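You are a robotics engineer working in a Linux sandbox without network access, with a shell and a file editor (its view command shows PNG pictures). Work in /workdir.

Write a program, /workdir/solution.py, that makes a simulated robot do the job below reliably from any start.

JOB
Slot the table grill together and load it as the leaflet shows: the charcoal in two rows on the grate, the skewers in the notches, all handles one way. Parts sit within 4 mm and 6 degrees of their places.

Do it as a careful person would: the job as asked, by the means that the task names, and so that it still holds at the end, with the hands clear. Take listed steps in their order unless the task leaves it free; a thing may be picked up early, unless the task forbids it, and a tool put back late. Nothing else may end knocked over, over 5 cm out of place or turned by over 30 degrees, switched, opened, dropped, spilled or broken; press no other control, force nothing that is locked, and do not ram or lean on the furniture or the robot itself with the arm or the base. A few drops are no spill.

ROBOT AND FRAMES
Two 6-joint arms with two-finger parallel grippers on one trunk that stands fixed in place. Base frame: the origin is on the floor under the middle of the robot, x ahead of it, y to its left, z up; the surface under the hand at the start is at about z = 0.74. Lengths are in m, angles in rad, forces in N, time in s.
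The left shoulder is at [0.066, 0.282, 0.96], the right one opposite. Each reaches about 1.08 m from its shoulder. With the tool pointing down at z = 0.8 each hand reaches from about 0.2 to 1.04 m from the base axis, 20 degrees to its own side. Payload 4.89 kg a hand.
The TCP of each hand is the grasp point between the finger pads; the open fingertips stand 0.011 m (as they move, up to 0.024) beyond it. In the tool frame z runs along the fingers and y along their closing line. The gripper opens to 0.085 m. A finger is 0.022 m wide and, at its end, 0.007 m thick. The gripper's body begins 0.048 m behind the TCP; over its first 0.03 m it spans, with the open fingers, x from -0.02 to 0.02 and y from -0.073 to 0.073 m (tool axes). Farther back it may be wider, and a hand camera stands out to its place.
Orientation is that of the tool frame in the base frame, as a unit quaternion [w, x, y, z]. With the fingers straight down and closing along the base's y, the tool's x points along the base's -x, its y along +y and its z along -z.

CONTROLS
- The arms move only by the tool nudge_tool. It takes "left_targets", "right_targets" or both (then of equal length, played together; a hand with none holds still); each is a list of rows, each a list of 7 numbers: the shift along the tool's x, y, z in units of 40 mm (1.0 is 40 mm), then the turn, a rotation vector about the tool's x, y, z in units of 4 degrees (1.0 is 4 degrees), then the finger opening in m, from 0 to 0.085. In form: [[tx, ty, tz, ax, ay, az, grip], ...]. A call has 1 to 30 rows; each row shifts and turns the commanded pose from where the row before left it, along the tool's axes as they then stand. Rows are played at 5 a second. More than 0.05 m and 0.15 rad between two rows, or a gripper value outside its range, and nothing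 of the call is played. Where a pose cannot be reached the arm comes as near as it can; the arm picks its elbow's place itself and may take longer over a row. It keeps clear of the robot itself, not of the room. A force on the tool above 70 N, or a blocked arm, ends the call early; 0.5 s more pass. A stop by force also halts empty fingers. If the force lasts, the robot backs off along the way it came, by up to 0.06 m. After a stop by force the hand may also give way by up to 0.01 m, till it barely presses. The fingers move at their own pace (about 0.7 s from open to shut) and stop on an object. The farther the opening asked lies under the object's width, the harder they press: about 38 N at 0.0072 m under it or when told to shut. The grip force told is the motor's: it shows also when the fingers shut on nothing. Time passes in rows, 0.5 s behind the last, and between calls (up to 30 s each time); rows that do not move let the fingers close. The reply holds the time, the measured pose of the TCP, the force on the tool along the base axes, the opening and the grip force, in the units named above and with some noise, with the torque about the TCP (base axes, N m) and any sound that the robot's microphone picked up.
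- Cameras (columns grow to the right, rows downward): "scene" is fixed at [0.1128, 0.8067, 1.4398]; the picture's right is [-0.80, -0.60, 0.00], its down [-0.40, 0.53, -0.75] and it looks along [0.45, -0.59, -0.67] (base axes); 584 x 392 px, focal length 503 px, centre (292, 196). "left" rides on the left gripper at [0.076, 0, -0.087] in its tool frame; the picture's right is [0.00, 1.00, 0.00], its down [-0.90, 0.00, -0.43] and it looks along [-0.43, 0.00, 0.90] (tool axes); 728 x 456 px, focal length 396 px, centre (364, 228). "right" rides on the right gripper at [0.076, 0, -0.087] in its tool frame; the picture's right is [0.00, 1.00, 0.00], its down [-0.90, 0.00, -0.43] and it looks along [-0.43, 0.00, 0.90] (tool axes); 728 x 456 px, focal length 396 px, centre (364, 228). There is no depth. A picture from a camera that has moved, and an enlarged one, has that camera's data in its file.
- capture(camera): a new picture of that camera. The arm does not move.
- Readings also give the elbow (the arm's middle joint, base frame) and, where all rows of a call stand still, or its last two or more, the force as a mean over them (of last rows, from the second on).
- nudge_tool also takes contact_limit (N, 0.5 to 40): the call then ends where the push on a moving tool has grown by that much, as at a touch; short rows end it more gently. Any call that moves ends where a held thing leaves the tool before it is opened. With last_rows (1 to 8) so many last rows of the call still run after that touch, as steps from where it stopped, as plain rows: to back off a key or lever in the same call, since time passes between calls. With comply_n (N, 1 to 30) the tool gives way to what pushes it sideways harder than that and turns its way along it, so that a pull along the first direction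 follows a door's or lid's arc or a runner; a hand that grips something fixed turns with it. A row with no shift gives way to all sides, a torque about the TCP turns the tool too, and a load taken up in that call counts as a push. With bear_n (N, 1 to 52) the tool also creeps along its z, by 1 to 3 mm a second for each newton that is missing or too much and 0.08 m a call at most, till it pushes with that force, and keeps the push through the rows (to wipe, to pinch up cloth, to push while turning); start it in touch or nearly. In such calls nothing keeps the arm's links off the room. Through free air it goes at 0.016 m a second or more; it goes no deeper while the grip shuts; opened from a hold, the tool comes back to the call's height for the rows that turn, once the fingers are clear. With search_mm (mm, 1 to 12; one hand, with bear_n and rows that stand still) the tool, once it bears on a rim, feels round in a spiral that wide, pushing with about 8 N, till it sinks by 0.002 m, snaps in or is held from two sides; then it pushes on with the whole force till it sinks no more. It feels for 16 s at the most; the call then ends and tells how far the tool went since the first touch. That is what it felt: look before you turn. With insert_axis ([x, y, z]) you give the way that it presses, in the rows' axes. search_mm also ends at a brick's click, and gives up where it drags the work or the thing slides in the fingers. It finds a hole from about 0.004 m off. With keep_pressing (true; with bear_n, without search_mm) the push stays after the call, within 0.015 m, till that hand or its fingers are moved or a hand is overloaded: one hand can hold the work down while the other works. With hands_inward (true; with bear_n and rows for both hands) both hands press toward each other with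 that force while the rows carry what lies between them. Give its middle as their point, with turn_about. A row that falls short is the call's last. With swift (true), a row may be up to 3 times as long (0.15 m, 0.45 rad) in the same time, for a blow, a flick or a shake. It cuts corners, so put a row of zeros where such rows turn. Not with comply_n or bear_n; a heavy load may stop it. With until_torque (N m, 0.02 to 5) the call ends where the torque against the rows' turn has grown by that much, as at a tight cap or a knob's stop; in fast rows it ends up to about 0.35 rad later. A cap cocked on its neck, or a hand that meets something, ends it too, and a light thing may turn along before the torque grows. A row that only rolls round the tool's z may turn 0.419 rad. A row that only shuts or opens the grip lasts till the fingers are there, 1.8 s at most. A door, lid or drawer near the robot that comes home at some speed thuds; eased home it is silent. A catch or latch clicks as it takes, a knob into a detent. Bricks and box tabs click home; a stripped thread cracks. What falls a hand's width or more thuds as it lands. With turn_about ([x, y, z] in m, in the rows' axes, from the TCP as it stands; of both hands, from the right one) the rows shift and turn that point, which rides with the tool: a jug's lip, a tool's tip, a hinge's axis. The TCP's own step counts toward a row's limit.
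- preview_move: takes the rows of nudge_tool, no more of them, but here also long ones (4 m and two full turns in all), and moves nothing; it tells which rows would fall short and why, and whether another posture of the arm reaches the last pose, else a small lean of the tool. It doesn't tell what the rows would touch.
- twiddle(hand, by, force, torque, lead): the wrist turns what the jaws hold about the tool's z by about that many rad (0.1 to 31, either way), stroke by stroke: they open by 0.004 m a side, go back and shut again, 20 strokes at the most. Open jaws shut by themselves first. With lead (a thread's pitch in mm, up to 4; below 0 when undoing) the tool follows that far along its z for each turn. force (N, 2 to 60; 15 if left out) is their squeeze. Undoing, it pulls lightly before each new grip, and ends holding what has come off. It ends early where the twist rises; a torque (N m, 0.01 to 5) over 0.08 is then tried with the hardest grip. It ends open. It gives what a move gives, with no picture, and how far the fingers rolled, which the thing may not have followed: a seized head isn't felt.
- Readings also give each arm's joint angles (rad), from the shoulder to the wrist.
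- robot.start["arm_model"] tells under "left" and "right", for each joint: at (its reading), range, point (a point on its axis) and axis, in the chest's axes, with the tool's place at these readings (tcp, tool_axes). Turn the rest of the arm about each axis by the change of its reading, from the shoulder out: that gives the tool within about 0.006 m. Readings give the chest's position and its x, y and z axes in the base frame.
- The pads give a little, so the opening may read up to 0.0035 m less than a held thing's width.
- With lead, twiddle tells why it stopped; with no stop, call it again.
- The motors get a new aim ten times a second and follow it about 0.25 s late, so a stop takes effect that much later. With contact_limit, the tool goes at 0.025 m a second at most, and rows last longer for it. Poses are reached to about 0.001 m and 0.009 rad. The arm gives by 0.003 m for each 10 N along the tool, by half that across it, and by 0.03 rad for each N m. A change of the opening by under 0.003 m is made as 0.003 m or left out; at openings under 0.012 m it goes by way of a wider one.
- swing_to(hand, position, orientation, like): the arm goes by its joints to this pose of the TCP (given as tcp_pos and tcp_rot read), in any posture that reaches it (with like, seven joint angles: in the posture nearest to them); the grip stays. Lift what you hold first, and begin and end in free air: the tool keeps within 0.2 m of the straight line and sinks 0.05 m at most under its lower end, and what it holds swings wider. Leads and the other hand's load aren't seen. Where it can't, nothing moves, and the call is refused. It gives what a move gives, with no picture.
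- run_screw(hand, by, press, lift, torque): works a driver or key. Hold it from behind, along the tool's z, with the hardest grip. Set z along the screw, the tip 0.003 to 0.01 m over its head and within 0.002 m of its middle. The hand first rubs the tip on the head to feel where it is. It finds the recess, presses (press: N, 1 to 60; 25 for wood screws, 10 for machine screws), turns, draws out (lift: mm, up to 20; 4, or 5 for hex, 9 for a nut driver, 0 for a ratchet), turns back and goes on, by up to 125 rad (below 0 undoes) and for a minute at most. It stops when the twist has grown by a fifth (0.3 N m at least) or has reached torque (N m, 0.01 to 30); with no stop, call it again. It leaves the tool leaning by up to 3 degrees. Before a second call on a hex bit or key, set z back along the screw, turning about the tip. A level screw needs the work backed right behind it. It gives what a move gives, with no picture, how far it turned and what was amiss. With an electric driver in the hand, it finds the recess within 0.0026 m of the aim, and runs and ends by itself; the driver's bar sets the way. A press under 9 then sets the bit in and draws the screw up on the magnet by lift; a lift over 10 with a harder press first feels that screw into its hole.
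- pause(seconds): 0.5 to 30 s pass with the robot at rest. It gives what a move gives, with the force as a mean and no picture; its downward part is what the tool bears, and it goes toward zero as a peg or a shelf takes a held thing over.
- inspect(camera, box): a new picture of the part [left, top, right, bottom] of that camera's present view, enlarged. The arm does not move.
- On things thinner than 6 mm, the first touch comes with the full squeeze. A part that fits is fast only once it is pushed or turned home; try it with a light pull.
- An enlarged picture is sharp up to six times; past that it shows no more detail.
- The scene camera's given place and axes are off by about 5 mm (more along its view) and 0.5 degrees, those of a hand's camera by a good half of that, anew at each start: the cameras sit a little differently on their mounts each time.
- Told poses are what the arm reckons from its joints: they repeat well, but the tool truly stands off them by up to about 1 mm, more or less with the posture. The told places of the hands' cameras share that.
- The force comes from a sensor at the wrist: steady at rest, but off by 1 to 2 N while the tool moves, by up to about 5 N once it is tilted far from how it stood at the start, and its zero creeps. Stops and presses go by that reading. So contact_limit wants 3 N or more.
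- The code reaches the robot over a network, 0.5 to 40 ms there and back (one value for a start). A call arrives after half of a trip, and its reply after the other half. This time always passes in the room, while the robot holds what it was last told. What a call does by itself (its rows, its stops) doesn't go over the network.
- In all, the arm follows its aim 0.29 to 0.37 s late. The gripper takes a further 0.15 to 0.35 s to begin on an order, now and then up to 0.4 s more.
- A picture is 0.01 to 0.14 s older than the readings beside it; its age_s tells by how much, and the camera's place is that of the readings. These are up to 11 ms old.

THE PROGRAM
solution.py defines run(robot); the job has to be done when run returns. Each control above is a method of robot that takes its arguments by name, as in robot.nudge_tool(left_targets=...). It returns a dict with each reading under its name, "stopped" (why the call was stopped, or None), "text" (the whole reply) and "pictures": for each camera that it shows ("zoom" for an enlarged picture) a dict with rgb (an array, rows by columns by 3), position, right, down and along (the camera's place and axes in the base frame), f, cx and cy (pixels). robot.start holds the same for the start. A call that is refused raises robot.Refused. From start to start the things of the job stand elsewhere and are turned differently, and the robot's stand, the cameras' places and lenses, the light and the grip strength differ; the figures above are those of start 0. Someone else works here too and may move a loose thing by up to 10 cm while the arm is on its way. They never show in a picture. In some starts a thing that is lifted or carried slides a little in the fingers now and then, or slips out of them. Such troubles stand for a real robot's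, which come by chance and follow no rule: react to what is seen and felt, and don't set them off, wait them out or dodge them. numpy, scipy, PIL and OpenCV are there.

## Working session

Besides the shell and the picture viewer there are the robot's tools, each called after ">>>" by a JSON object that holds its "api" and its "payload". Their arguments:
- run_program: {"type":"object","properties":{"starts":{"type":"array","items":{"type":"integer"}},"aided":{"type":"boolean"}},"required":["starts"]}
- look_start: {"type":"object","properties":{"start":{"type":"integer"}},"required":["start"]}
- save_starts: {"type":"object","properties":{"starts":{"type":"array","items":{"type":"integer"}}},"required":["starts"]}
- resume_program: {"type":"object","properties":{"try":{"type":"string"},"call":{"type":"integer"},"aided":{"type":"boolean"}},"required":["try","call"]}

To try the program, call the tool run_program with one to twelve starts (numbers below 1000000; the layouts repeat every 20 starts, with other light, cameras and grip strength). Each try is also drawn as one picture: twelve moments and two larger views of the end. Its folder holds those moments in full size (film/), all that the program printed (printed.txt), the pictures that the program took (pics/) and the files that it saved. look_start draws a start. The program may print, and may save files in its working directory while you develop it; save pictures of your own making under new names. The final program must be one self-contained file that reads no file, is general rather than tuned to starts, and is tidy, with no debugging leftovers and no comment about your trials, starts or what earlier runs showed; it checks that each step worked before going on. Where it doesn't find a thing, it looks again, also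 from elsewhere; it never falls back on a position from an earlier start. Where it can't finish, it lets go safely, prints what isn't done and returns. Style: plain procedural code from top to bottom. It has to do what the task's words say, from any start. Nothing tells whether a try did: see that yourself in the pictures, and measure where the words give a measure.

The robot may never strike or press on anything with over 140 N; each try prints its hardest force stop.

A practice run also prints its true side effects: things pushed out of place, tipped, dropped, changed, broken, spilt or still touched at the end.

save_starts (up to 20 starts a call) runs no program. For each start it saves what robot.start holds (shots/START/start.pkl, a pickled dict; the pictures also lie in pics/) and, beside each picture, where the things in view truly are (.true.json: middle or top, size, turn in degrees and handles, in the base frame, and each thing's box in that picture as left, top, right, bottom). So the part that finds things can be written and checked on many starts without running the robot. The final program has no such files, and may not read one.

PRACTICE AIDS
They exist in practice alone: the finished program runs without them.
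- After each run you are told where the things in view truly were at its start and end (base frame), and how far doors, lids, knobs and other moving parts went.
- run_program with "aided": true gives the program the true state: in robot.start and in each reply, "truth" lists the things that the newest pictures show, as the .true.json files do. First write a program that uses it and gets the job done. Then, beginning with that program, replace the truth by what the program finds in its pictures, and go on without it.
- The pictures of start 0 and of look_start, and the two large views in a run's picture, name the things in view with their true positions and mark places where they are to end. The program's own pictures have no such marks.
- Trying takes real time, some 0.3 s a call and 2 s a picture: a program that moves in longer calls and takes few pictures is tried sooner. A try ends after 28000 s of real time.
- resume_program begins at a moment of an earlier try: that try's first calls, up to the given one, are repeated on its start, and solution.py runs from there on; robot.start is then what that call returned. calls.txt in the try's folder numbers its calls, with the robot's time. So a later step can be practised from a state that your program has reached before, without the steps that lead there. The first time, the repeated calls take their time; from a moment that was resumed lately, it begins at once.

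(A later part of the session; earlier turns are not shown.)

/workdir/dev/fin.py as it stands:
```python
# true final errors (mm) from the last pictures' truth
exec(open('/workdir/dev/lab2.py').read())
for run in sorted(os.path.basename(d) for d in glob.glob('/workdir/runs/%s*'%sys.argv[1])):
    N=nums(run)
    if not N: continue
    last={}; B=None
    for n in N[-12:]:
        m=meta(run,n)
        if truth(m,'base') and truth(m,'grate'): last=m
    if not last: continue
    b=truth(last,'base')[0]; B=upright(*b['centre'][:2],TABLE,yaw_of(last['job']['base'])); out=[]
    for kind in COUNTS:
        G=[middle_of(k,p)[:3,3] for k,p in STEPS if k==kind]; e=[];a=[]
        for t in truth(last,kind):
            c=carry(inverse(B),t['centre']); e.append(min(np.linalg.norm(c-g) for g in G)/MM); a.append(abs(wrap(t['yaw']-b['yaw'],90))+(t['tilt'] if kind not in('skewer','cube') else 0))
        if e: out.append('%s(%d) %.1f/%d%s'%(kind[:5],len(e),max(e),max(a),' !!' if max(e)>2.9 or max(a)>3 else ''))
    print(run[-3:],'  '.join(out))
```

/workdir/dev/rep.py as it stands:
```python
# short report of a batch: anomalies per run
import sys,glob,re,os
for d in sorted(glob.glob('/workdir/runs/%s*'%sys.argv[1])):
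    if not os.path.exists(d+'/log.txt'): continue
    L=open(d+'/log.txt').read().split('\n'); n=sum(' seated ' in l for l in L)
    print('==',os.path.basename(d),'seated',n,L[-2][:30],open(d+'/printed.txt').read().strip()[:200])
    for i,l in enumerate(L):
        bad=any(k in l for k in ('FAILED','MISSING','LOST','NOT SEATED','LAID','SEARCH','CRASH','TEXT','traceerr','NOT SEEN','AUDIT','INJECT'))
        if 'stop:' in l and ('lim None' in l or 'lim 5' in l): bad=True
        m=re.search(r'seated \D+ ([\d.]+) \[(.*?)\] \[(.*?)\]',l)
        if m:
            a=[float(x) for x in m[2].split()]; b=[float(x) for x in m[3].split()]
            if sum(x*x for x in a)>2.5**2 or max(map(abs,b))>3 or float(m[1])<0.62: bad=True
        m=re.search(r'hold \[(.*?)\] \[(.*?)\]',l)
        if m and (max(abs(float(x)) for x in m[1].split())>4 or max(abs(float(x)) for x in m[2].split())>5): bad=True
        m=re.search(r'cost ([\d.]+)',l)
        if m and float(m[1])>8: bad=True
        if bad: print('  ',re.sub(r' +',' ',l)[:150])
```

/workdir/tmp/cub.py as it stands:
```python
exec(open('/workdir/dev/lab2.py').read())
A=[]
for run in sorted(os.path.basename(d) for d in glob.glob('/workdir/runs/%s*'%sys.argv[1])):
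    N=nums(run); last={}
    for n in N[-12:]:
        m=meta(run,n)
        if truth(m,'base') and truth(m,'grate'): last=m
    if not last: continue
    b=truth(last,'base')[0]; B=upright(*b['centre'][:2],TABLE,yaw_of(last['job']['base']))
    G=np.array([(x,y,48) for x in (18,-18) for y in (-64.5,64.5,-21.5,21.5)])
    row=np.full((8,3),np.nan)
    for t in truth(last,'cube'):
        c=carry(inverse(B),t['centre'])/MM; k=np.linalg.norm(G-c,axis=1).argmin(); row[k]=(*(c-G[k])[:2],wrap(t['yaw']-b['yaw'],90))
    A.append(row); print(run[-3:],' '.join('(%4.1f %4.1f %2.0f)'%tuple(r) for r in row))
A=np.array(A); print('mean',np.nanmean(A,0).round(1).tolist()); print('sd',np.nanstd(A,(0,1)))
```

>>> {"api": "run_program", "payload": {"starts": [200,202,204,205,207,208,210,212,213,216,218,219], "aided": true}}

```text
start 200: the program ran to its end; ended at 812 s after 467 calls; force stops 0; side effects: none; picture: runs/018_start200/film.png
truly, at the start (base frame, m): grill base middle [0.601, 0.127, 0.753], turned -87.0 degrees; green end plate middle [0.64, 0.44, 0.794], turned -91.0 degrees; notched side plate middle [0.708, 0.439, 0.789], turned -91.0 degrees; green end plate middle [0.606, 0.441, 0.794], turned -91.0 degrees; notched side plate middle [0.674, 0.439, 0.789], turned -91.0 degrees; ash pan middle [0.539, 0.442, 0.758], turned -91.0 degrees; fire grate middle [0.436, 0.444, 0.771], turned -91.0 degrees; charcoal cube middle [0.451, 0.267, 0.752], turned -69.0 degrees; charcoal cube middle [0.424, 0.158, 0.756], turned -88.0 degrees; charcoal cube middle [0.424, 0.102, 0.756], turned -92.0 degrees; charcoal cube middle [0.382, -0.124, 0.752], turned 117.0 degrees; charcoal cube middle [0.373, 0.215, 0.752], turned -129.0 degrees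; charcoal cube middle [0.474, 0.158, 0.756], turned -93.0 degrees; charcoal cube middle [0.474, 0.102, 0.756], turned -86.0 degrees; charcoal cube middle [0.371, 0.047, 0.752], turned 161.0 degrees; beef skewer middle [0.588, -0.063, 0.76], turned -93.0 degrees
truly, at the end (base frame, m): grill base middle [0.601, 0.127, 0.753], turned -87.0 degrees; green end plate middle [0.595, 0.239, 0.792], turned -177.0 degrees; notched side plate middle [0.551, 0.124, 0.807], turned 93.0 degrees; green end plate middle [0.606, 0.015, 0.792], turned -177.0 degrees; notched side plate middle [0.651, 0.129, 0.807], turned 93.0 degrees; ash pan middle [0.6, 0.126, 0.76], turned 93.0 degrees; fire grate middle [0.601, 0.126, 0.777], turned 93.0 degrees; charcoal cube middle [0.584, 0.106, 0.788], turned -87.0 degrees; charcoal cube middle [0.616, 0.192, 0.788], turned -177.0 degrees; charcoal cube middle [0.619, 0.106, 0.788], turned -87.0 degrees; charcoal cube middle [0.587, 0.062, 0.788], turned 93.0 degrees; charcoal cube middle [0.582, 0.148, 0.788], turned -87.0 degrees; charcoal cube middle [0.622, 0.063, 0.788], turned -177.0 degrees; charcoal cube middle [0.617, 0.149, 0.788], turned -87.0 degrees; charcoal cube middle [0.58, 0.19, 0.788], turned -178.0 degrees; beef skewer middle [0.571, 0.216, 0.835], turned -87.0 degrees

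start 202: the program ran to its end; ended at 848 s after 469 calls; force stops 0; side effects: none; picture: runs/018_start202/film.png
truly, at the start (base frame, m): grill base middle [0.659, 0.13, 0.753], turned -90.0 degrees; green end plate middle [0.698, 0.435, 0.794], turned -90.0 degrees; notched side plate middle [0.766, 0.435, 0.789], turned -90.0 degrees; green end plate middle [0.664, 0.435, 0.794], turned -90.0 degrees; notched side plate middle [0.732, 0.435, 0.789], turned -90.0 degrees; ash pan middle [0.597, 0.435, 0.758], turned -90.0 degrees; fire grate middle [0.494, 0.435, 0.771], turned -90.0 degrees; charcoal cube middle [0.559, 0.265, 0.752], turned 94.0 degrees; charcoal cube middle [0.474, 0.158, 0.756], turned -88.0 degrees; charcoal cube middle [0.474, 0.102, 0.756], turned -92.0 degrees; charcoal cube middle [0.427, -0.016, 0.752], turned 94.0 degrees; charcoal cube middle [0.771, 0.091, 0.752], turned -21.0 degrees; charcoal cube middle [0.524, 0.158, 0.756], turned -93.0 degrees; charcoal cube middle [0.524, 0.102, 0.756], turned -86.0 degrees; charcoal cube middle [0.425, 0.242, 0.752], turned 1.0 degrees; beef skewer middle [0.619, -0.07, 0.76], turned -89.0 degrees
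truly, at the end (base frame, m): grill base middle [0.659, 0.13, 0.753], turned -90.0 degrees; green end plate middle [0.659, 0.242, 0.792], turned 0.0 degrees; notched side plate middle [0.609, 0.13, 0.807], turned -90.0 degrees; green end plate middle [0.659, 0.018, 0.792], turned 0.0 degrees; notched side plate middle [0.709, 0.13, 0.807], turned -90.0 degrees; ash pan middle [0.659, 0.131, 0.76], turned -90.0 degrees; fire grate middle [0.659, 0.13, 0.777], turned -90.0 degrees; charcoal cube middle [0.641, 0.152, 0.788], turned 90.0 degrees; charcoal cube middle [0.676, 0.109, 0.788], turned -90.0 degrees; charcoal cube middle [0.677, 0.066, 0.788], turned 179.0 degrees; charcoal cube middle [0.675, 0.152, 0.788], turned 90.0 degrees; charcoal cube middle [0.64, 0.194, 0.788], turned 0.0 degrees; charcoal cube middle [0.677, 0.195, 0.788], turned 180.0 degrees; charcoal cube middle [0.64, 0.108, 0.788], turned -90.0 degrees; charcoal cube middle [0.641, 0.065, 0.788], turned 0.0 degrees; beef skewer middle [0.634, 0.076, 0.835], turned -90.0 degrees

start 204: the program ran to its end; ended at 838 s after 475 calls; force stops 0; side effects: none; picture: runs/018_start204/film.png
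truly, at the start (base frame, m): grill base middle [0.603, -0.029, 0.753], turned -91.0 degrees; green end plate middle [0.643, 0.285, 0.794], turned -88.0 degrees; notched side plate middle [0.711, 0.287, 0.789], turned -88.0 degrees; green end plate middle [0.609, 0.283, 0.794], turned -88.0 degrees; notched side plate middle [0.677, 0.286, 0.789], turned -88.0 degrees; ash pan middle [0.542, 0.281, 0.758], turned -88.0 degrees; fire grate middle [0.439, 0.278, 0.771], turned -88.0 degrees; charcoal cube middle [0.735, 0.02, 0.752], turned 140.0 degrees; charcoal cube middle [0.42, 0.013, 0.756], turned -90.0 degrees; charcoal cube middle [0.418, -0.043, 0.756], turned -94.0 degrees; charcoal cube middle [0.456, -0.158, 0.752], turned 100.0 degrees; charcoal cube middle [0.473, 0.067, 0.756], turned -91.0 degrees; charcoal cube middle [0.47, 0.011, 0.756], turned -95.0 degrees; charcoal cube middle [0.468, -0.045, 0.756], turned -88.0 degrees; charcoal cube middle [0.383, -0.296, 0.752], turned -68.0 degrees; beef skewer middle [0.565, -0.215, 0.76], turned -90.0 degrees
truly, at the end (base frame, m): grill base middle [0.603, -0.029, 0.753], turned -91.0 degrees; green end plate middle [0.604, 0.083, 0.792], turned -1.0 degrees; notched side plate middle [0.653, -0.03, 0.807], turned 89.0 degrees; green end plate middle [0.601, -0.141, 0.792], turned -1.0 degrees; notched side plate middle [0.553, -0.029, 0.807], turned 89.0 degrees; ash pan middle [0.602, -0.029, 0.76], turned 89.0 degrees; fire grate middle [0.602, -0.03, 0.777], turned 89.0 degrees; charcoal cube middle [0.585, -0.008, 0.788], turned 179.0 degrees; charcoal cube middle [0.622, 0.035, 0.788], turned 0.0 degrees; charcoal cube middle [0.584, -0.094, 0.788], turned -91.0 degrees; charcoal cube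 middle [0.62, -0.094, 0.788], turned 179.0 degrees; charcoal cube middle [0.585, 0.035, 0.788], turned -91.0 degrees; charcoal cube middle [0.621, -0.051, 0.788], turned -91.0 degrees; charcoal cube middle [0.621, -0.008, 0.788], turned -91.0 degrees; charcoal cube middle [0.585, -0.051, 0.788], turned -91.0 degrees; beef skewer middle [0.577, 0.061, 0.835], turned -91.0 degrees

start 205: the program ran to its end; ended at 885 s after 509 calls; force stops 0; side effects: none; picture: runs/018_start205/film.png
truly, at the start (base frame, m): grill base middle [0.765, 0.086, 0.753], turned -88.0 degrees; green end plate middle [0.798, 0.385, 0.794], turned -90.0 degrees; notched side plate middle [0.866, 0.385, 0.789], turned -90.0 degrees; green end plate middle [0.764, 0.385, 0.794], turned -90.0 degrees; notched side plate middle [0.832, 0.385, 0.789], turned -90.0 degrees; ash pan middle [0.697, 0.385, 0.758], turned -90.0 degrees; fire grate middle [0.594, 0.385, 0.771], turned -90.0 degrees; charcoal cube middle [0.569, -0.012, 0.756], turned 37.0 degrees; charcoal cube middle [0.576, 0.108, 0.756], turned -89.0 degrees; charcoal cube middle [0.575, 0.052, 0.756], turned -93.0 degrees; charcoal cube middle [0.525, 0.111, 0.752], turned -46.0 degrees; charcoal cube middle [0.526, 0.216, 0.752], turned 93.0 degrees; charcoal cube middle [0.626, 0.108, 0.756], turned -94.0 degrees; charcoal cube middle [0.625, 0.052, 0.756], turned -87.0 degrees; charcoal cube middle [0.625, -0.004, 0.756], turned -91.0 degrees; beef skewer middle [0.725, -0.115, 0.76], turned -93.0 degrees
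truly, at the end (base frame, m): grill base middle [0.765, 0.086, 0.753], turned -88.0 degrees; green end plate middle [0.761, 0.198, 0.792], turned 2.0 degrees; notched side plate middle [0.716, 0.085, 0.807], turned -88.0 degrees; green end plate middle [0.77, -0.026, 0.792], turned 2.0 degrees; notched side plate middle [0.815, 0.088, 0.807], turned -88.0 degrees; ash pan middle [0.765, 0.085, 0.76], turned 92.0 degrees; fire grate middle [0.766, 0.086, 0.777], turned -88.0 degrees; charcoal cube middle [0.747, 0.063, 0.788], turned 2.0 degrees; charcoal cube middle [0.785, 0.022, 0.788], turned -179.0 degrees; charcoal cube middle [0.781, 0.151, 0.788], turned -178.0 degrees; charcoal cube middle [0.746, 0.107, 0.788], turned -88.0 degrees; charcoal cube middle [0.745, 0.149, 0.788], turned 92.0 degrees; charcoal cube middle [0.781, 0.108, 0.788], turned -88.0 degrees; charcoal cube middle [0.784, 0.065, 0.788], turned -88.0 degrees; charcoal cube middle [0.75, 0.02, 0.788], turned -88.0 degrees; beef skewer middle [0.738, 0.139, 0.835], turned -88.0 degrees

start 207: the program ran to its end; ended at 898 s after 491 calls; force stops 0; side effects: none; picture: runs/018_start207/film.png
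truly, at the start (base frame, m): grill base middle [0.722, -0.021, 0.753], turned -98.0 degrees; green end plate middle [0.748, 0.285, 0.794], turned -90.0 degrees; notched side plate middle [0.816, 0.285, 0.789], turned -90.0 degrees; green end plate middle [0.714, 0.285, 0.794], turned -90.0 degrees; notched side plate middle [0.782, 0.285, 0.789], turned -90.0 degrees; ash pan middle [0.647, 0.285, 0.758], turned -90.0 degrees; fire grate middle [0.544, 0.285, 0.771], turned -90.0 degrees; charcoal cube middle [0.488, -0.259, 0.752], turned -71.0 degrees; charcoal cube middle [0.524, 0.008, 0.756], turned -88.0 degrees; charcoal cube middle [0.524, -0.048, 0.756], turned -92.0 degrees; charcoal cube middle [0.571, 0.076, 0.756], turned 84.0 degrees; charcoal cube middle [0.567, -0.09, 0.756], turned 115.0 degrees; charcoal cube middle [0.574, 0.008, 0.756], turned -93.0 degrees; charcoal cube middle [0.574, -0.048, 0.756], turned -86.0 degrees; charcoal cube middle [0.478, -0.019, 0.752], turned 161.0 degrees; beef skewer middle [0.666, -0.215, 0.76], turned -90.0 degrees
truly, at the end (base frame, m): grill base middle [0.722, -0.021, 0.753], turned -98.0 degrees; green end plate middle [0.736, 0.09, 0.792], turned -8.0 degrees; notched side plate middle [0.772, -0.028, 0.807], turned 83.0 degrees; green end plate middle [0.708, -0.132, 0.792], turned -8.0 degrees; notched side plate middle [0.672, -0.014, 0.807], turned 83.0 degrees; ash pan middle [0.722, -0.021, 0.76], turned 83.0 degrees; fire grate middle [0.722, -0.021, 0.777], turned 82.0 degrees; charcoal cube middle [0.707, 0.002, 0.788], turned -98.0 degrees; charcoal cube middle [0.737, -0.046, 0.788], turned -97.0 degrees; charcoal cube middle [0.731, -0.087, 0.788], turned -7.0 degrees; charcoal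 cube middle [0.713, 0.045, 0.788], turned 83.0 degrees; charcoal cube middle [0.701, -0.04, 0.788], turned 82.0 degrees; charcoal cube middle [0.742, -0.002, 0.788], turned -98.0 degrees; charcoal cube middle [0.749, 0.041, 0.788], turned 83.0 degrees; charcoal cube middle [0.696, -0.082, 0.788], turned 172.0 degrees; beef skewer middle [0.709, 0.072, 0.835], turned -98.0 degrees

start 208: the program ran to its end; ended at 837 s after 470 calls; force stops 0; side effects: none; picture: runs/018_start208/film.png
truly, at the start (base frame, m): grill base middle [0.661, 0.025, 0.753], turned -91.0 degrees; green end plate middle [0.698, 0.335, 0.794], turned -90.0 degrees; notched side plate middle [0.766, 0.335, 0.789], turned -90.0 degrees; green end plate middle [0.664, 0.335, 0.794], turned -90.0 degrees; notched side plate middle [0.732, 0.335, 0.789], turned -90.0 degrees; ash pan middle [0.597, 0.335, 0.758], turned -90.0 degrees; fire grate middle [0.494, 0.335, 0.771], turned -90.0 degrees; charcoal cube middle [0.518, 0.108, 0.756], turned 23.0 degrees; charcoal cube middle [0.474, 0.058, 0.756], turned -88.0 degrees; charcoal cube middle [0.474, 0.002, 0.756], turned -92.0 degrees; charcoal cube middle [0.474, -0.054, 0.756], turned -85.0 degrees; charcoal cube middle [0.425, 0.144, 0.752], turned 8.0 degrees; charcoal cube middle [0.524, 0.058, 0.756], turned -93.0 degrees; charcoal cube middle [0.524, 0.002, 0.756], turned -86.0 degrees; charcoal cube middle [0.442, -0.122, 0.752], turned 111.0 degrees; beef skewer middle [0.42, -0.296, 0.752], turned -179.0 degrees
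truly, at the end (base frame, m): grill base middle [0.661, 0.025, 0.753], turned -91.0 degrees; green end plate middle [0.662, 0.137, 0.792], turned 180.0 degrees; notched side plate middle [0.711, 0.024, 0.807], turned -91.0 degrees; green end plate middle [0.659, -0.087, 0.792], turned 180.0 degrees; notched side plate middle [0.611, 0.025, 0.807], turned -91.0 degrees; ash pan middle [0.66, 0.024, 0.76], turned 89.0 degrees; fire grate middle [0.659, 0.025, 0.777], turned -91.0 degrees; charcoal cube middle [0.642, 0.004, 0.788], turned 0.0 degrees; charcoal cube middle [0.643, 0.09, 0.788], turned -90.0 degrees; charcoal cube middle [0.679, 0.089, 0.788], turned -1.0 degrees; charcoal cube middle [0.678, -0.039, 0.788], turned -1.0 degrees; charcoal cube middle [0.679, 0.047, 0.788], turned -1.0 degrees; charcoal cube middle [0.643, 0.046, 0.788], turned -91.0 degrees; charcoal cube middle [0.677, 0.003, 0.788], turned -91.0 degrees; charcoal cube middle [0.64, -0.039, 0.788], turned 89.0 degrees; beef skewer middle [0.637, 0.115, 0.835], turned -90.0 degrees

start 210: the program ran to its end; ended at 860 s after 468 calls; force stops 0; side effects: none; picture: runs/018_start210/film.png
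truly, at the start (base frame, m): grill base middle [0.659, -0.02, 0.753], turned -90.0 degrees; green end plate middle [0.698, 0.285, 0.794], turned -90.0 degrees; notched side plate middle [0.766, 0.285, 0.789], turned -90.0 degrees; green end plate middle [0.664, 0.285, 0.794], turned -90.0 degrees; notched side plate middle [0.732, 0.285, 0.789], turned -90.0 degrees; ash pan middle [0.597, 0.285, 0.758], turned -90.0 degrees; fire grate middle [0.494, 0.285, 0.771], turned -90.0 degrees; charcoal cube middle [0.419, -0.155, 0.752], turned -106.0 degrees; charcoal cube middle [0.469, 0.002, 0.756], turned -76.0 degrees; charcoal cube middle [0.48, -0.052, 0.756], turned -80.0 degrees; charcoal cube middle [0.442, -0.26, 0.752], turned -72.0 degrees; charcoal cube middle [0.556, 0.112, 0.752], turned 161.0 degrees; charcoal cube middle [0.518, 0.013, 0.756], turned -81.0 degrees; charcoal cube middle [0.529, -0.042, 0.756], turned -74.0 degrees; charcoal cube middle [0.773, 0.071, 0.752], turned -158.0 degrees; beef skewer middle [0.624, -0.218, 0.76], turned -88.0 degrees
truly, at the end (base frame, m): grill base middle [0.659, -0.02, 0.753], turned -90.0 degrees; green end plate middle [0.658, 0.092, 0.792], turned 180.0 degrees; notched side plate middle [0.708, -0.02, 0.807], turned -90.0 degrees; green end plate middle [0.658, -0.132, 0.792], turned 180.0 degrees; notched side plate middle [0.608, -0.019, 0.807], turned -90.0 degrees; ash pan middle [0.659, -0.02, 0.76], turned 90.0 degrees; fire grate middle [0.659, -0.02, 0.777], turned -90.0 degrees; charcoal cube middle [0.642, -0.083, 0.788], turned -90.0 degrees; charcoal cube middle [0.676, -0.042, 0.788], turned -90.0 degrees; charcoal cube middle [0.677, 0.044, 0.788], turned 0.0 degrees; charcoal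 cube middle [0.641, 0.001, 0.788], turned -91.0 degrees; charcoal cube middle [0.676, -0.085, 0.788], turned -91.0 degrees; charcoal cube middle [0.677, 0.003, 0.788], turned -90.0 degrees; charcoal cube middle [0.64, -0.042, 0.788], turned -92.0 degrees; charcoal cube middle [0.641, 0.045, 0.788], turned 180.0 degrees; beef skewer middle [0.634, 0.07, 0.835], turned -90.0 degrees

start 212: the program ran to its end; ended at 814 s after 467 calls; force stops 0; side effects: none; picture: runs/018_start212/film.png
truly, at the start (base frame, m): grill base middle [0.608, -0.031, 0.753], turned -91.0 degrees; green end plate middle [0.644, 0.277, 0.794], turned -93.0 degrees; notched side plate middle [0.711, 0.274, 0.789], turned -93.0 degrees; green end plate middle [0.61, 0.279, 0.794], turned -93.0 degrees; notched side plate middle [0.678, 0.276, 0.789], turned -93.0 degrees; ash pan middle [0.543, 0.283, 0.758], turned -93.0 degrees; fire grate middle [0.44, 0.288, 0.771], turned -93.0 degrees; charcoal cube middle [0.723, 0.066, 0.752], turned -134.0 degrees; charcoal cube middle [0.432, 0.019, 0.756], turned -86.0 degrees; charcoal cube middle [0.433, -0.037, 0.756], turned -90.0 degrees; charcoal cube middle [0.488, -0.089, 0.756], turned 115.0 degrees; charcoal cube middle [0.418, -0.147, 0.752], turned -98.0 degrees; charcoal cube middle [0.482, 0.02, 0.756], turned -91.0 degrees; charcoal cube middle [0.483, -0.036, 0.756], turned -84.0 degrees; charcoal cube middle [0.718, -0.065, 0.752], turned 154.0 degrees; beef skewer middle [0.566, -0.215, 0.76], turned -90.0 degrees
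truly, at the end (base frame, m): grill base middle [0.608, -0.031, 0.753], turned -91.0 degrees; green end plate middle [0.61, 0.081, 0.792], turned 179.0 degrees; notched side plate middle [0.558, -0.031, 0.807], turned -91.0 degrees; green end plate middle [0.607, -0.143, 0.792], turned 179.0 degrees; notched side plate middle [0.659, -0.032, 0.807], turned -91.0 degrees; ash pan middle [0.608, -0.03, 0.76], turned 89.0 degrees; fire grate middle [0.609, -0.031, 0.777], turned -91.0 degrees; charcoal cube middle [0.59, -0.01, 0.788], turned -91.0 degrees; charcoal cube middle [0.625, -0.053, 0.788], turned -91.0 degrees; charcoal cube middle [0.627, 0.033, 0.788], turned 0.0 degrees; charcoal cube middle [0.593, 0.032, 0.788], turned 89.0 degrees; charcoal cube middle [0.59, -0.096, 0.788], turned -91.0 degrees; charcoal cube middle [0.627, -0.01, 0.788], turned -91.0 degrees; charcoal cube middle [0.626, -0.096, 0.788], turned -1.0 degrees; charcoal cube middle [0.591, -0.053, 0.788], turned 179.0 degrees; beef skewer middle [0.586, 0.059, 0.835], turned -91.0 degrees

start 213: the program ran to its end; ended at 828 s after 468 calls; force stops 0; side effects: none; picture: runs/018_start213/film.png
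truly, at the start (base frame, m): grill base middle [0.672, -0.018, 0.753], turned -96.0 degrees; green end plate middle [0.691, 0.291, 0.794], turned -95.0 degrees; notched side plate middle [0.759, 0.286, 0.789], turned -95.0 degrees; green end plate middle [0.657, 0.294, 0.794], turned -95.0 degrees; notched side plate middle [0.725, 0.288, 0.789], turned -95.0 degrees; ash pan middle [0.59, 0.299, 0.758], turned -95.0 degrees; fire grate middle [0.492, 0.381, 0.767], turned 91.0 degrees; charcoal cube middle [0.474, 0.064, 0.756], turned -95.0 degrees; charcoal cube middle [0.474, 0.008, 0.756], turned -88.0 degrees; charcoal cube middle [0.474, -0.048, 0.756], turned -92.0 degrees; charcoal cube middle [0.422, -0.08, 0.752], turned 54.0 degrees; charcoal cube middle [0.424, 0.056, 0.752], turned -129.0 degrees; charcoal cube middle [0.524, 0.008, 0.756], turned -93.0 degrees; charcoal cube middle [0.524, -0.048, 0.756], turned -86.0 degrees; charcoal cube middle [0.525, -0.088, 0.756], turned -86.0 degrees; beef skewer middle [0.636, -0.219, 0.76], turned -94.0 degrees
truly, at the end (base frame, m): grill base middle [0.672, -0.018, 0.753], turned -96.0 degrees; green end plate middle [0.684, 0.094, 0.792], turned 173.0 degrees; notched side plate middle [0.622, -0.012, 0.807], turned -96.0 degrees; green end plate middle [0.659, -0.129, 0.792], turned 173.0 degrees; notched side plate middle [0.721, -0.023, 0.807], turned -97.0 degrees; ash pan middle [0.671, -0.017, 0.76], turned 84.0 degrees; fire grate middle [0.671, -0.018, 0.777], turned -96.0 degrees; charcoal cube middle [0.683, -0.084, 0.788], turned -7.0 degrees; charcoal cube middle [0.697, 0.044, 0.788], turned -6.0 degrees; charcoal cube middle [0.692, 0.002, 0.788], turned -96.0 degrees; charcoal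 cube middle [0.647, -0.079, 0.788], turned 84.0 degrees; charcoal cube middle [0.662, 0.048, 0.788], turned -96.0 degrees; charcoal cube middle [0.688, -0.041, 0.788], turned -97.0 degrees; charcoal cube middle [0.651, -0.037, 0.788], turned -6.0 degrees; charcoal cube middle [0.657, 0.006, 0.788], turned -97.0 degrees; beef skewer middle [0.658, 0.075, 0.835], turned -97.0 degrees

start 216: the program ran to its end; ended at 893 s after 520 calls; force stops 0; side effects: none; picture: runs/018_start216/film.png
truly, at the start (base frame, m): grill base middle [0.606, -0.029, 0.753], turned -91.0 degrees; green end plate middle [0.648, 0.285, 0.794], turned -90.0 degrees; notched side plate middle [0.716, 0.285, 0.789], turned -90.0 degrees; green end plate middle [0.614, 0.285, 0.794], turned -90.0 degrees; notched side plate middle [0.682, 0.285, 0.789], turned -90.0 degrees; ash pan middle [0.547, 0.285, 0.758], turned -90.0 degrees; fire grate middle [0.444, 0.285, 0.771], turned -90.0 degrees; charcoal cube middle [0.424, 0.064, 0.756], turned -95.0 degrees; charcoal cube middle [0.424, 0.008, 0.756], turned -88.0 degrees; charcoal cube middle [0.424, -0.048, 0.756], turned -92.0 degrees; charcoal cube middle [0.377, -0.061, 0.752], turned -17.0 degrees; charcoal cube middle [0.782, 0.203, 0.752], turned -12.0 degrees; charcoal cube middle [0.474, 0.008, 0.756], turned -93.0 degrees; charcoal cube middle [0.474, -0.048, 0.756], turned -86.0 degrees; charcoal cube middle [0.73, -0.015, 0.752], turned -119.0 degrees; beef skewer middle [0.545, -0.217, 0.76], turned -90.0 degrees
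truly, at the end (base frame, m): grill base middle [0.606, -0.029, 0.753], turned -91.0 degrees; green end plate middle [0.605, -0.141, 0.792], turned -1.0 degrees; notched side plate middle [0.557, -0.028, 0.807], turned 90.0 degrees; green end plate middle [0.607, 0.083, 0.792], turned -1.0 degrees; notched side plate middle [0.657, -0.03, 0.807], turned 89.0 degrees; ash pan middle [0.606, -0.029, 0.76], turned 90.0 degrees; fire grate middle [0.606, -0.029, 0.777], turned 90.0 degrees; charcoal cube middle [0.624, -0.007, 0.788], turned -90.0 degrees; charcoal cube middle [0.623, -0.093, 0.788], turned -1.0 degrees; charcoal cube middle [0.626, 0.035, 0.788], turned -1.0 degrees; charcoal cube middle [0.588, -0.008, 0.788], turned -1.0 degrees; charcoal cube middle [0.59, 0.036, 0.788], turned -1.0 degrees; charcoal cube middle [0.588, -0.093, 0.788], turned -91.0 degrees; charcoal cube middle [0.623, -0.05, 0.788], turned -91.0 degrees; charcoal cube middle [0.588, -0.051, 0.788], turned -92.0 degrees; beef skewer middle [0.583, 0.061, 0.835], turned -91.0 degrees

start 218: the program ran to its end; ended at 821 s after 468 calls; force stops 0; side effects: none; picture: runs/018_start218/film.png
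truly, at the start (base frame, m): grill base middle [0.649, 0.038, 0.753], turned -91.0 degrees; green end plate middle [0.698, 0.335, 0.794], turned -90.0 degrees; notched side plate middle [0.766, 0.335, 0.789], turned -90.0 degrees; green end plate middle [0.664, 0.335, 0.794], turned -90.0 degrees; notched side plate middle [0.732, 0.335, 0.789], turned -90.0 degrees; ash pan middle [0.597, 0.335, 0.758], turned -90.0 degrees; fire grate middle [0.458, 0.398, 0.767], turned 81.0 degrees; charcoal cube middle [0.482, -0.05, 0.756], turned -149.0 degrees; charcoal cube middle [0.474, 0.058, 0.756], turned -88.0 degrees; charcoal cube middle [0.474, 0.002, 0.756], turned -92.0 degrees; charcoal cube middle [0.431, -0.162, 0.752], turned 54.0 degrees; charcoal cube middle [0.524, 0.114, 0.756], turned -89.0 degrees; charcoal cube middle [0.524, 0.058, 0.756], turned -93.0 degrees; charcoal cube middle [0.524, 0.002, 0.756], turned -86.0 degrees; charcoal cube middle [0.442, -0.223, 0.752], turned -14.0 degrees; beef skewer middle [0.638, -0.165, 0.76], turned -93.0 degrees
truly, at the end (base frame, m): grill base middle [0.649, 0.038, 0.753], turned -90.0 degrees; green end plate middle [0.65, 0.15, 0.792], turned 180.0 degrees; notched side plate middle [0.599, 0.039, 0.807], turned -91.0 degrees; green end plate middle [0.648, -0.074, 0.792], turned 0.0 degrees; notched side plate middle [0.699, 0.038, 0.807], turned -91.0 degrees; ash pan middle [0.648, 0.038, 0.76], turned 90.0 degrees; fire grate middle [0.649, 0.038, 0.777], turned 89.0 degrees; charcoal cube middle [0.629, -0.025, 0.788], turned 180.0 degrees; charcoal cube middle [0.667, -0.026, 0.788], turned 0.0 degrees; charcoal cube middle [0.666, 0.017, 0.788], turned -90.0 degrees; charcoal cube middle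 [0.63, 0.017, 0.788], turned 90.0 degrees; charcoal cube middle [0.632, 0.06, 0.788], turned -90.0 degrees; charcoal cube middle [0.668, 0.103, 0.788], turned 0.0 degrees; charcoal cube middle [0.667, 0.06, 0.788], turned -90.0 degrees; charcoal cube middle [0.632, 0.102, 0.788], turned 0.0 degrees; beef skewer middle [0.625, 0.129, 0.835], turned -91.0 degrees

start 219: the program ran to its end; ended at 864 s after 512 calls; force stops 0; side effects: none; picture: runs/018_start219/film.png
truly, at the start (base frame, m): grill base middle [0.751, 0.087, 0.753], turned -92.0 degrees; green end plate middle [0.798, 0.385, 0.794], turned -90.0 degrees; notched side plate middle [0.866, 0.385, 0.789], turned -90.0 degrees; green end plate middle [0.764, 0.385, 0.794], turned -90.0 degrees; notched side plate middle [0.832, 0.385, 0.789], turned -90.0 degrees; ash pan middle [0.697, 0.385, 0.758], turned -90.0 degrees; fire grate middle [0.596, 0.408, 0.771], turned -93.0 degrees; charcoal cube middle [0.525, 0.213, 0.752], turned 47.0 degrees; charcoal cube middle [0.574, 0.108, 0.756], turned -88.0 degrees; charcoal cube middle [0.574, 0.052, 0.756], turned -92.0 degrees; charcoal cube middle [0.635, -0.005, 0.756], turned 113.0 degrees; charcoal cube middle [0.569, -0.018, 0.756], turned 7.0 degrees; charcoal cube middle [0.624, 0.108, 0.756], turned -93.0 degrees; charcoal cube middle [0.624, 0.052, 0.756], turned -86.0 degrees; charcoal cube middle [0.874, 0.145, 0.752], turned 168.0 degrees; beef skewer middle [0.72, -0.101, 0.76], turned -89.0 degrees
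truly, at the end (base frame, m): grill base middle [0.751, 0.087, 0.753], turned -92.0 degrees; green end plate middle [0.756, 0.199, 0.792], turned 178.0 degrees; notched side plate middle [0.701, 0.09, 0.807], turned -92.0 degrees; green end plate middle [0.746, -0.024, 0.792], turned 178.0 degrees; notched side plate middle [0.801, 0.085, 0.807], turned -93.0 degrees; ash pan middle [0.751, 0.089, 0.76], turned 87.0 degrees; fire grate middle [0.752, 0.087, 0.777], turned -92.0 degrees; charcoal cube middle [0.733, 0.067, 0.788], turned 87.0 degrees; charcoal cube middle [0.769, 0.066, 0.788], turned -93.0 degrees; charcoal cube middle [0.767, 0.022, 0.788], turned -2.0 degrees; charcoal cube middle [0.734, 0.11, 0.788], turned 87.0 degrees; charcoal cube middle [0.733, 0.024, 0.788], turned -4.0 degrees; charcoal cube middle [0.771, 0.109, 0.788], turned -92.0 degrees; charcoal cube middle [0.772, 0.15, 0.788], turned -2.0 degrees; charcoal cube middle [0.737, 0.153, 0.788], turned 177.0 degrees; beef skewer middle [0.73, 0.178, 0.835], turned -92.0 degrees
```

```bash
cd /workdir && python dev/rep.py 018 | grep -v 'pick ok.*open 85'; python dev/fin.py 018; python tmp/cub.py 018 | tail -3
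```

```text
== 018_start200 seated 20  812 p138 END cpu 78 mem 223 
== 018_start202 seated 20  848 p140 END cpu 81 mem 226 
    266 p048 pick FAILED left cost 1.6 [524 103 779.2 y4.2 t0.0] hold [-0 0 37.0 y-90.0 t0.0] open 40 w 39.6 
== 018_start204 seated 20  838 p141 END cpu 84 mem 224 
    361 p063 pick FAILED right cost 0.1 [419 -43 779.7 y-4.1 t0.0] hold [-0 0 37.0 y-0.0 t0.0] open 40 w 40.0 
    364 p064 look right cube MISSING [419 -43 742.7 y85.9 t0.0]
    554 p092 hold [0.7 0. 8.9] [0. 0.2 0. ] err [-0.2 -0.4 0.3] ty0.2 tt0
== 018_start205 seated 20  885 p152 END cpu 81 mem 222 
    206 p039 stop: row 6 (left hand): the force on the tool changed [724. 83.7 786.5] [ 0.9 -0.5 1.2] lim 5
    464 p079 hold [-0.2 0. 4.3] [0. 0. 0.] err [ 0. -0.6 -0.7] ty0.2 tt0
    547 p094 SEARCH side plate 0 [('[867 385 751.5 y0.2 t0.2]', 0.86)]
    641 p109 stop: row 7 (right hand): the held thing left the tool; [ 647.8 -199.5 959.4] [ 0.7 -0.4 -0.2] lim None
    643 p109 LOST skewer [745 -204 944.2 y-2.6 t0.2] from [746 -203 758.8 y-2.6 t0.4] w 7.3
    646 p109 pick FAILED right cost 0.1 [648 -199 774.3 y-2.6 t0.3] hold [-98 0 15.0 y-0.0 t0.0] open 24 w 24.4 
    668 p113 hold [-0.2 0. 5.4] [ 0. 70.3 0. ] err [-4.5 -0.4 10.7] ty7.3 tt74
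    678 p113 LAID BACK
    682 p115 NOT SEATED skewer nothing there
    801 p138 look right skewer MISSING [745 -204 756.0 y-2.6 t0.0]
== 018_start207 seated 20  898 p143 END cpu 85 mem 222 
    162 p033 stop: row 3 (left hand): the held thing left the tool; [747.2 285.5 875.8] [ 0.3 -0.8 -0.2] lim None
    163 p033 LOST end plate [748 285 792.1 y-179.6 t0.4] from [748 286 751.9 y-179.6 t0.4] w 0.0
    167 p033 pick FAILED left cost 1.7 [748 286 834.9 y-89.8 t0.2] hold [-0 -0 84.0 y90.0 t0.0] open 22 w 22.1 
    506 p080 LOST cube [567 -90 742.2 y25.9 t0.2] from [567 -90 742.2 y25.9 t0.2] w 0.0
    509 p080 pick FAILED left cost 0.6 [567 -89 779.3 y24.9 t0.0] hold [-0 0 37.0 y-0.0 t0.0] open 40 w 40.1 
    512 p081 look left cube MISSING [567 -90 742.0 y25.9 t0.0]
== 018_start208 seated 20  837 p140 END cpu 87 mem 218 
    259 p046 seated grate 0.58 [-1.4 0.1 -0.6] [-0.5 -0.4 -0.2] err [-0.3 -0.9 -0.6] ty0.1 tt0
    425 p071 seated cube 0.81 [-2.6 0.3 -0. ] [0. 0. 0.] err [-1. -0.8 0.5] ty0.5 tt0
    435 p073 pick FAILED left cost 8.0 [524 57 782.1 y-3.1 t0.0] hold [-0 0 41.0 y-0.0 t0.0] open 40 w 40.3 
== 018_start210 seated 20  860 p138 END cpu 85 mem 220 
    266 p046 seated grate 0.59 [-0. -0.1 -0.7] [-0.2 -0.1 -0.1] err [-0.7 -0.1 -0.7] ty-0.4 tt0
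    464 p073 pick ok right cost 8.4 [772 72 781.8 y21.4 t0.0] hold [-0 0 41.0 y-0.0 t0.0] open 40 w 24.9 err [-0.4 1.1 -0.3] ty-0.1 tt0
== 018_start212 seated 20  814 p138 END cpu 81 mem 222 
== 018_start213 seated 20  828 p138 END cpu 86 mem 224 
    411 p068 pick ok left cost 8.2 [421 -79 782.5 y-36.1 t0.0] hold [-0 0 41.0 y-0.0 t0.0] open 40 w 24.8 err [-0.1 1.3 1.8] ty-0.4 tt0
    450 p073 pick ok left cost 8.3 [423 56 782.1 y-37.8 t0.0] hold [-0 0 41.0 y-0.0 t0.0] open 40 w 25.2 err [-0.6 0.7 0.8] ty0.8 tt0
    798 p134 stop: row 10 (right hand): the force on the tool change [ 473.9 -140.5 774.1] [-0.5 -0.2 0.7] lim 5
== 018_start216 seated 20  893 p159 END cpu 85 mem 233 
    159 p033 stop: row 3 (left hand): the held thing left the tool; [613.5 284.7 875. ] [ 0.3 0.1 -0.6] lim None
    160 p033 LOST end plate [614 285 790.8 y-179.8 t0.1] from [614 285 751.2 y-179.8 t0.1] w 0.0
    163 p033 pick FAILED left cost 1.6 [614 285 835.1 y-89.8 t0.1] hold [-0 -0 84.0 y90.0 t0.0] open 22 w 22.0 
    509 p086 SEARCH cube 0 []
    547 p102 SEARCH cube 1 [('[377 -60 741.8 y-15.8 t0.0]', 0.93)]
    761 p135 hold [-0.7 0. -0.4] [ 0. 12.7 0. ] err ?
    765 p136 hold [-0.7 0. -0.4] [ 0. 12.7 0. ] err ?
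    864 p155 stop: row 10 (right hand): the force on the tool change [ 449.5 -474.3 776.6] [ 0.6 -0.9 1.9] lim 5
== 018_start218 seated 20  821 p138 END cpu 84 mem 219 
    145 p031 seated end plate 0.71 [-0.9 2.5 -1.1] [-1.3 0. -0.1] err [ 0.2 0.9 -1.6] ty0.3 tt3
    206 p039 hold [ 0. -0. 6.] [0. 0.3 0. ] err [ 0.6 0.4 -1.6] ty0.1 tt1
    254 p046 seated grate 0.56 [-0.2 -0.5 -0.1] [ 0.1 0.3 -0.1] err [-0.1 -0.3 -0.1] ty0.3 tt0
    555 p091 base NOT SEEN err [ 0. -0.1 0. ] ty-0.6 tt0
== 018_start219 seated 20  864 p160 END cpu 80 mem 236 
    149 p034 SEARCH end plate 0 []
    186 p050 SEARCH end plate 1 [('[799 385 751.4 y-0.2 t0.3]', 0.89)]
    597 p113 SEARCH side plate 0 [('[867 385 751.6 y-0.3 t0.3]', 0.87)]
200 end p(2) 1.0/0  ash p(1) 1.4/0  grate(1) 1.0/0  cube(8) 1.5/1  side (2) 0.8/0  skewe(1) 1.4/0
202 end p(2) 0.6/0  ash p(1) 1.0/0  grate(1) 0.0/0  cube(8) 2.1/1  side (2) 0.5/0  skewe(1) 1.1/0
204 end p(2) 0.7/0  ash p(1) 1.0/0  grate(1) 1.4/0  cube(8) 1.1/1  side (2) 0.8/0  skewe(1) 3.2/0 !!
205 end p(2) 1.1/0  ash p(1) 1.0/0  grate(1) 1.0/0  cube(8) 1.4/1  side (2) 1.4/0  skewe(1) 1.1/0
207 end p(2) 0.9/0  ash p(1) 0.0/1  grate(1) 0.0/0  cube(8) 1.4/1  side (2) 0.8/1  skewe(1) 1.2/0
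208 end p(2) 1.8/1  ash p(1) 1.4/0  grate(1) 2.0/0  cube(8) 2.9/1  side (2) 1.0/0  skewe(1) 1.3/1
210 end p(2) 1.1/0  ash p(1) 0.0/0  grate(1) 0.0/0  cube(8) 1.7/2  side (2) 1.5/0  skewe(1) 1.0/0
212 end p(2) 1.1/0  ash p(1) 1.0/0  grate(1) 1.0/0  cube(8) 2.9/1  side (2) 1.2/0  skewe(1) 1.2/0
213 end p(2) 1.1/1  ash p(1) 1.4/0  grate(1) 1.0/0  cube(8) 1.1/1  side (2) 1.0/1  skewe(1) 0.9/1
216 end p(2) 0.5/0  ash p(1) 0.0/1  grate(1) 0.0/1  cube(8) 1.6/1  side (2) 1.2/1  skewe(1) 0.3/0
218 end p(2) 0.7/0  ash p(1) 1.0/0  grate(1) 0.0/1  cube(8) 2.1/0  side (2) 0.9/1  skewe(1) 1.0/1
219 end p(2) 1.1/0  ash p(1) 2.0/1  grate(1) 1.0/0  cube(8) 2.7/2  side (2) 1.1/1  skewe(1) 0.7/0
219 ( 0.7  0.2  0) ( 0.4 -0.7  0) ( 0.8  1.3 -1) ( 1.1  1.3  0) ( 2.6  0.8 -2) ( 1.3  0.9 -1) ( 0.8  0.8 -1) ( 0.1  0.8 -1)
mean [[-0.2, 0.1, -0.2], [0.4, -0.1, 0.2], [-0.5, -0.0, -0.1], [-0.3, 0.4, 0.1], [0.1, 0.3, -0.2], [0.5, -0.2, 0.0], [-0.3, -0.0, -0.2], [0.1, -0.1, -0.2]]
sd [0.8 0.6 0.6]
```

```bash
cd /workdir && cp -r src snap/018; python tmp/cub.py 018 | cut -c1-4,65-96; grep -h 'seated skewer' runs/018*/log.txt | sed 's/.*skewer//' | awk '{gsub(/[\[\]]/," "); print $2}' | sort -n | awk '{a[NR]=$1} END{print "skewer x:",a[1],a[2],a[3],a[int(NR/4)],a[int(NR/2)],a[int(3*NR/4)],a[NR-1],a[NR]}'; grep 'skewer' -A4 runs/018_start204/log.txt | tail -32 | cut -c1-170
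```

```text
200 ( 0.6  0.3  0) ( 0.3 -0.5 -1) (-
202 (-0.1 -0.5  0) (-0.9 -0.5  0) (-
204 (-0.1 -0.8  0) (-0.9 -0.8  0) ( 
205 ( 0.6 -0.9  0) ( 0.3 -0.8  0) (-
207 ( 0.3  0.6  0) ( 0.4 -0.3  1) (-
208 (-2.8  0.4  0) (-0.2  0.4  1) (-
210 ( 1.0  1.5  0) ( 0.0  0.5  0) (-
212 ( 0.6 -0.7  0) ( 2.4 -1.6  0) ( 
213 (-0.2  1.2  0) ( 0.9  0.0  0) (-
216 ( 0.6  0.3  0) ( 1.4  0.3  0) ( 
218 (-1.7  1.4  0) ( 0.7 -0.6  0) (-
219 ( 2.6  0.8 -2) ( 1.3  0.9 -1) ( 
mean-0.3, 0.4, 0.1], [0.1, 0.3, -0.2
sd [
skewer x: -1.9 -1.7 -0.7 -0.1 0.2 0.5 1.4 1.5
 647 p106 seated skewer 0.75 [-1.7  0.2 -0.9] [-0.   0.3  0.4] err [ 2.2 -0.1 -0.9] ty0.5 tt0
 654 p108   look right skewer 0.83 [590 -260 759.5 y-0.3 t0.3] err ?
 669 p109   pick ok right cost 0.0 [492 -260 774.1 y-0.3 t0.3] hold [-98 0 15.0 y-0.0 t0.0] open 24 w 13.2 err ?
 669 p110     hold [-0.  0. -0.] [ 0. -0.  0.] err ?
 673 p111     hold [-0.  0. -0.] [ 0. -0.  0.] err ?
 677 p111     release at [-0 54 94.5 y0.2 t0.3] [ 0.7 -0.1  0.5]
 683 p113 seated skewer 0.77 [ 0.6  0.1 -1.2] [-0.   0.6  0.2] err ?
 690 p115   look right skewer 0.82 [590 -392 759.7 y-0.1 t0.0] err ?
 706 p116   pick ok right cost 0.0 [492 -392 774.6 y-0.1 t0.0] hold [-98 0 15.0 y-0.0 t0.0] open 24 w 13.2 err ?
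 706 p117     hold [-0.7  0.   0.8] [0.  3.1 0. ] err ?
 710 p118     hold [-0.7  0.   0.8] [0.  3.1 0. ] err ?
 713 p118     release at [-0 17 94.2 y-0.0 t0.1] [0.1 0.5 0.3]
 720 p120 seated skewer 0.78 [-0.6 -0.2 -1.2] [0.  0.6 0.2] err ?
 727 p122   look right skewer 0.85 [590 -304 758.3 y-0.1 t0.2] err ?
 742 p123   pick ok right cost 0.0 [492 -304 773.6 y-0.1 t0.2] hold [-98 0 15.0 y-0.0 t0.0] open 24 w 13.2 err ?
 742 p124     hold [-0.  0.  0.] [ 0. -0.  0.] err ?
 746 p125     hold [-0.  0. -0.] [ 0. -0.  0.] err ?
 750 p125     release at [0 -18 94.5 y-0.1 t0.2] [ 0.1 -0.3  0.9]
 756 p127 seated skewer 0.75 [ 0.6 -0.  -1. ] [-0.   0.4 -0.1] err ?
 764 p129   look right skewer 0.82 [591 -349 761.1 y-0.2 t0.3] err ?
 778 p130   pick ok right cost 0.0 [493 -348 775.5 y-0.2 t0.3] hold [-98 0 15.0 y-0.0 t0.0] open 24 w 13.2 err ?
 778 p131     hold [0. 0. 0.] [ 0. -0.  0.] err ?
 782 p132     hold [0. 0. 0.] [ 0. -0.  0.] err ?
 786 p132     release at [0 -54 95.4 y0.1 t0.4] [ 0.2 -0.1  1.5]
 793 p134 seated skewer 0.76 [ 0.4  0.4 -0.6] [0.  0.2 0.3] err ?
 800 p136   look right skewer 0.62 [504 -531 752.4 y119.4 t2.6] err ?
 817 p137   pick ok right cost 2.1 [552 -617 762.9 y119.4 t2.6] hold [-98 0 15.0 y-0.0 t0.0] open 24 w 13.2 err ?
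 817 p138     hold [ 0.  0. -0.] [ 0. -0.  0.] err ?
 822 p139     hold [-0.  0. -0.] [ 0. -0.  0.] err ?
 827 p139     release at [0 -90 94.8 y-0.0 t0.2] [1.  0.7 2.3]
 834 p141 seated skewer 0.74 [ 1.4 -0.2 -1.8] [-0.  -0.2 -0.4] err ?
 838 p141 END cpu 84 mem 224
```

```bash
cd /workdir && grep -h 'leads' runs/018_start{205,216,219}/log.txt | cut -c1-260; sed -n '/ 54[0-9] p09/,/ 60[0-9] p/p' runs/018_start218/log.txt | cut -c1-150 | head; sed -n '/^ 630/,/^ 720/p;/^ 6[3-9][0-9] /p' runs/018_start205/log.txt | cut -c1-170 | uniq
```

```text
  88 p026 leads {'end plate': [0.88, 0.85], 'ash pan': [0.88], 'grate': [0.79], 'cube': [0.97, 0.96, 0.95, 0.95, 0.95, 0.94, 0.94, 0.91], 'side plate': [0.8], 'skewer': [0.88, 0.88, 0.87, 0.86, 0.86, 0.79]}
  86 p026 leads {'end plate': [0.9, 0.88], 'ash pan': [0.86], 'grate': [0.84], 'cube': [0.95, 0.95, 0.94, 0.94, 0.94, 0.93, 0.93, 0.92], 'side plate': [0.83, 0.81, 0.6, 0.59], 'skewer': [0.88, 0.82, 0.82, 0.82, 0.81, 0.71]}
 547 p102 leads {'cube': [0.93]}
  87 p026 leads {'end plate': [0.88], 'ash pan': [0.92], 'grate': [0.79], 'cube': [0.96, 0.96, 0.95, 0.95, 0.95, 0.94, 0.94, 0.93], 'side plate': [0.81], 'skewer': [0.86, 0.85, 0.85, 0.84, 0.84, 0.73]}
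 186 p050 leads {'end plate': [0.89]}
 641 p109       stop: row 7 (right hand): the held thing left the tool; [ 647.8 -199.5  959.4] [ 0.7 -0.4 -0.2] lim None
 643 p109   LOST skewer [745 -204 944.2 y-2.6 t0.2] from [746 -203 758.8 y-2.6 t0.4] w 7.3
 646 p109   pick FAILED right cost 0.1 [648 -199 774.3 y-2.6 t0.3] hold [-98 0 15.0 y-0.0 t0.0] open 24 w 24.4 
 652 p111   look right skewer 0.79 [750 -116 760.3 y-2.6 t0.8] err [ 0.7  0.5 -0. ] ty0.4 tt0
 668 p112   pick ok right cost 0.1 [652 -111 774.0 y-2.6 t0.8] hold [-98 0 15.0 y-0.0 t0.0] open 24 w 12.9 err [ 1.1 -0.1 -0.9] ty0.3 tt0
 668 p113     hold [-0.2  0.   5.4] [ 0.  70.3  0. ] err [-4.5 -0.4 10.7] ty7.3 tt74
 671 p113       stop: row 17 (right hand): the force on the tool change [ 755.4 -116.2  935. ] [ 0.3 -0.7 -0.7] lim 6
 675 p113     release at [12 -204 84.5 y-4.8 t70.6] [ 0.3 -0.7 -0.7]
 678 p113   LAID BACK
 682 p115 NOT SEATED skewer nothing there
 690 p117   look right skewer 0.79 [749 -115 758.6 y-2.7 t0.8] err [ 1.2 -0.2 -1.1] ty0.3 tt0
```

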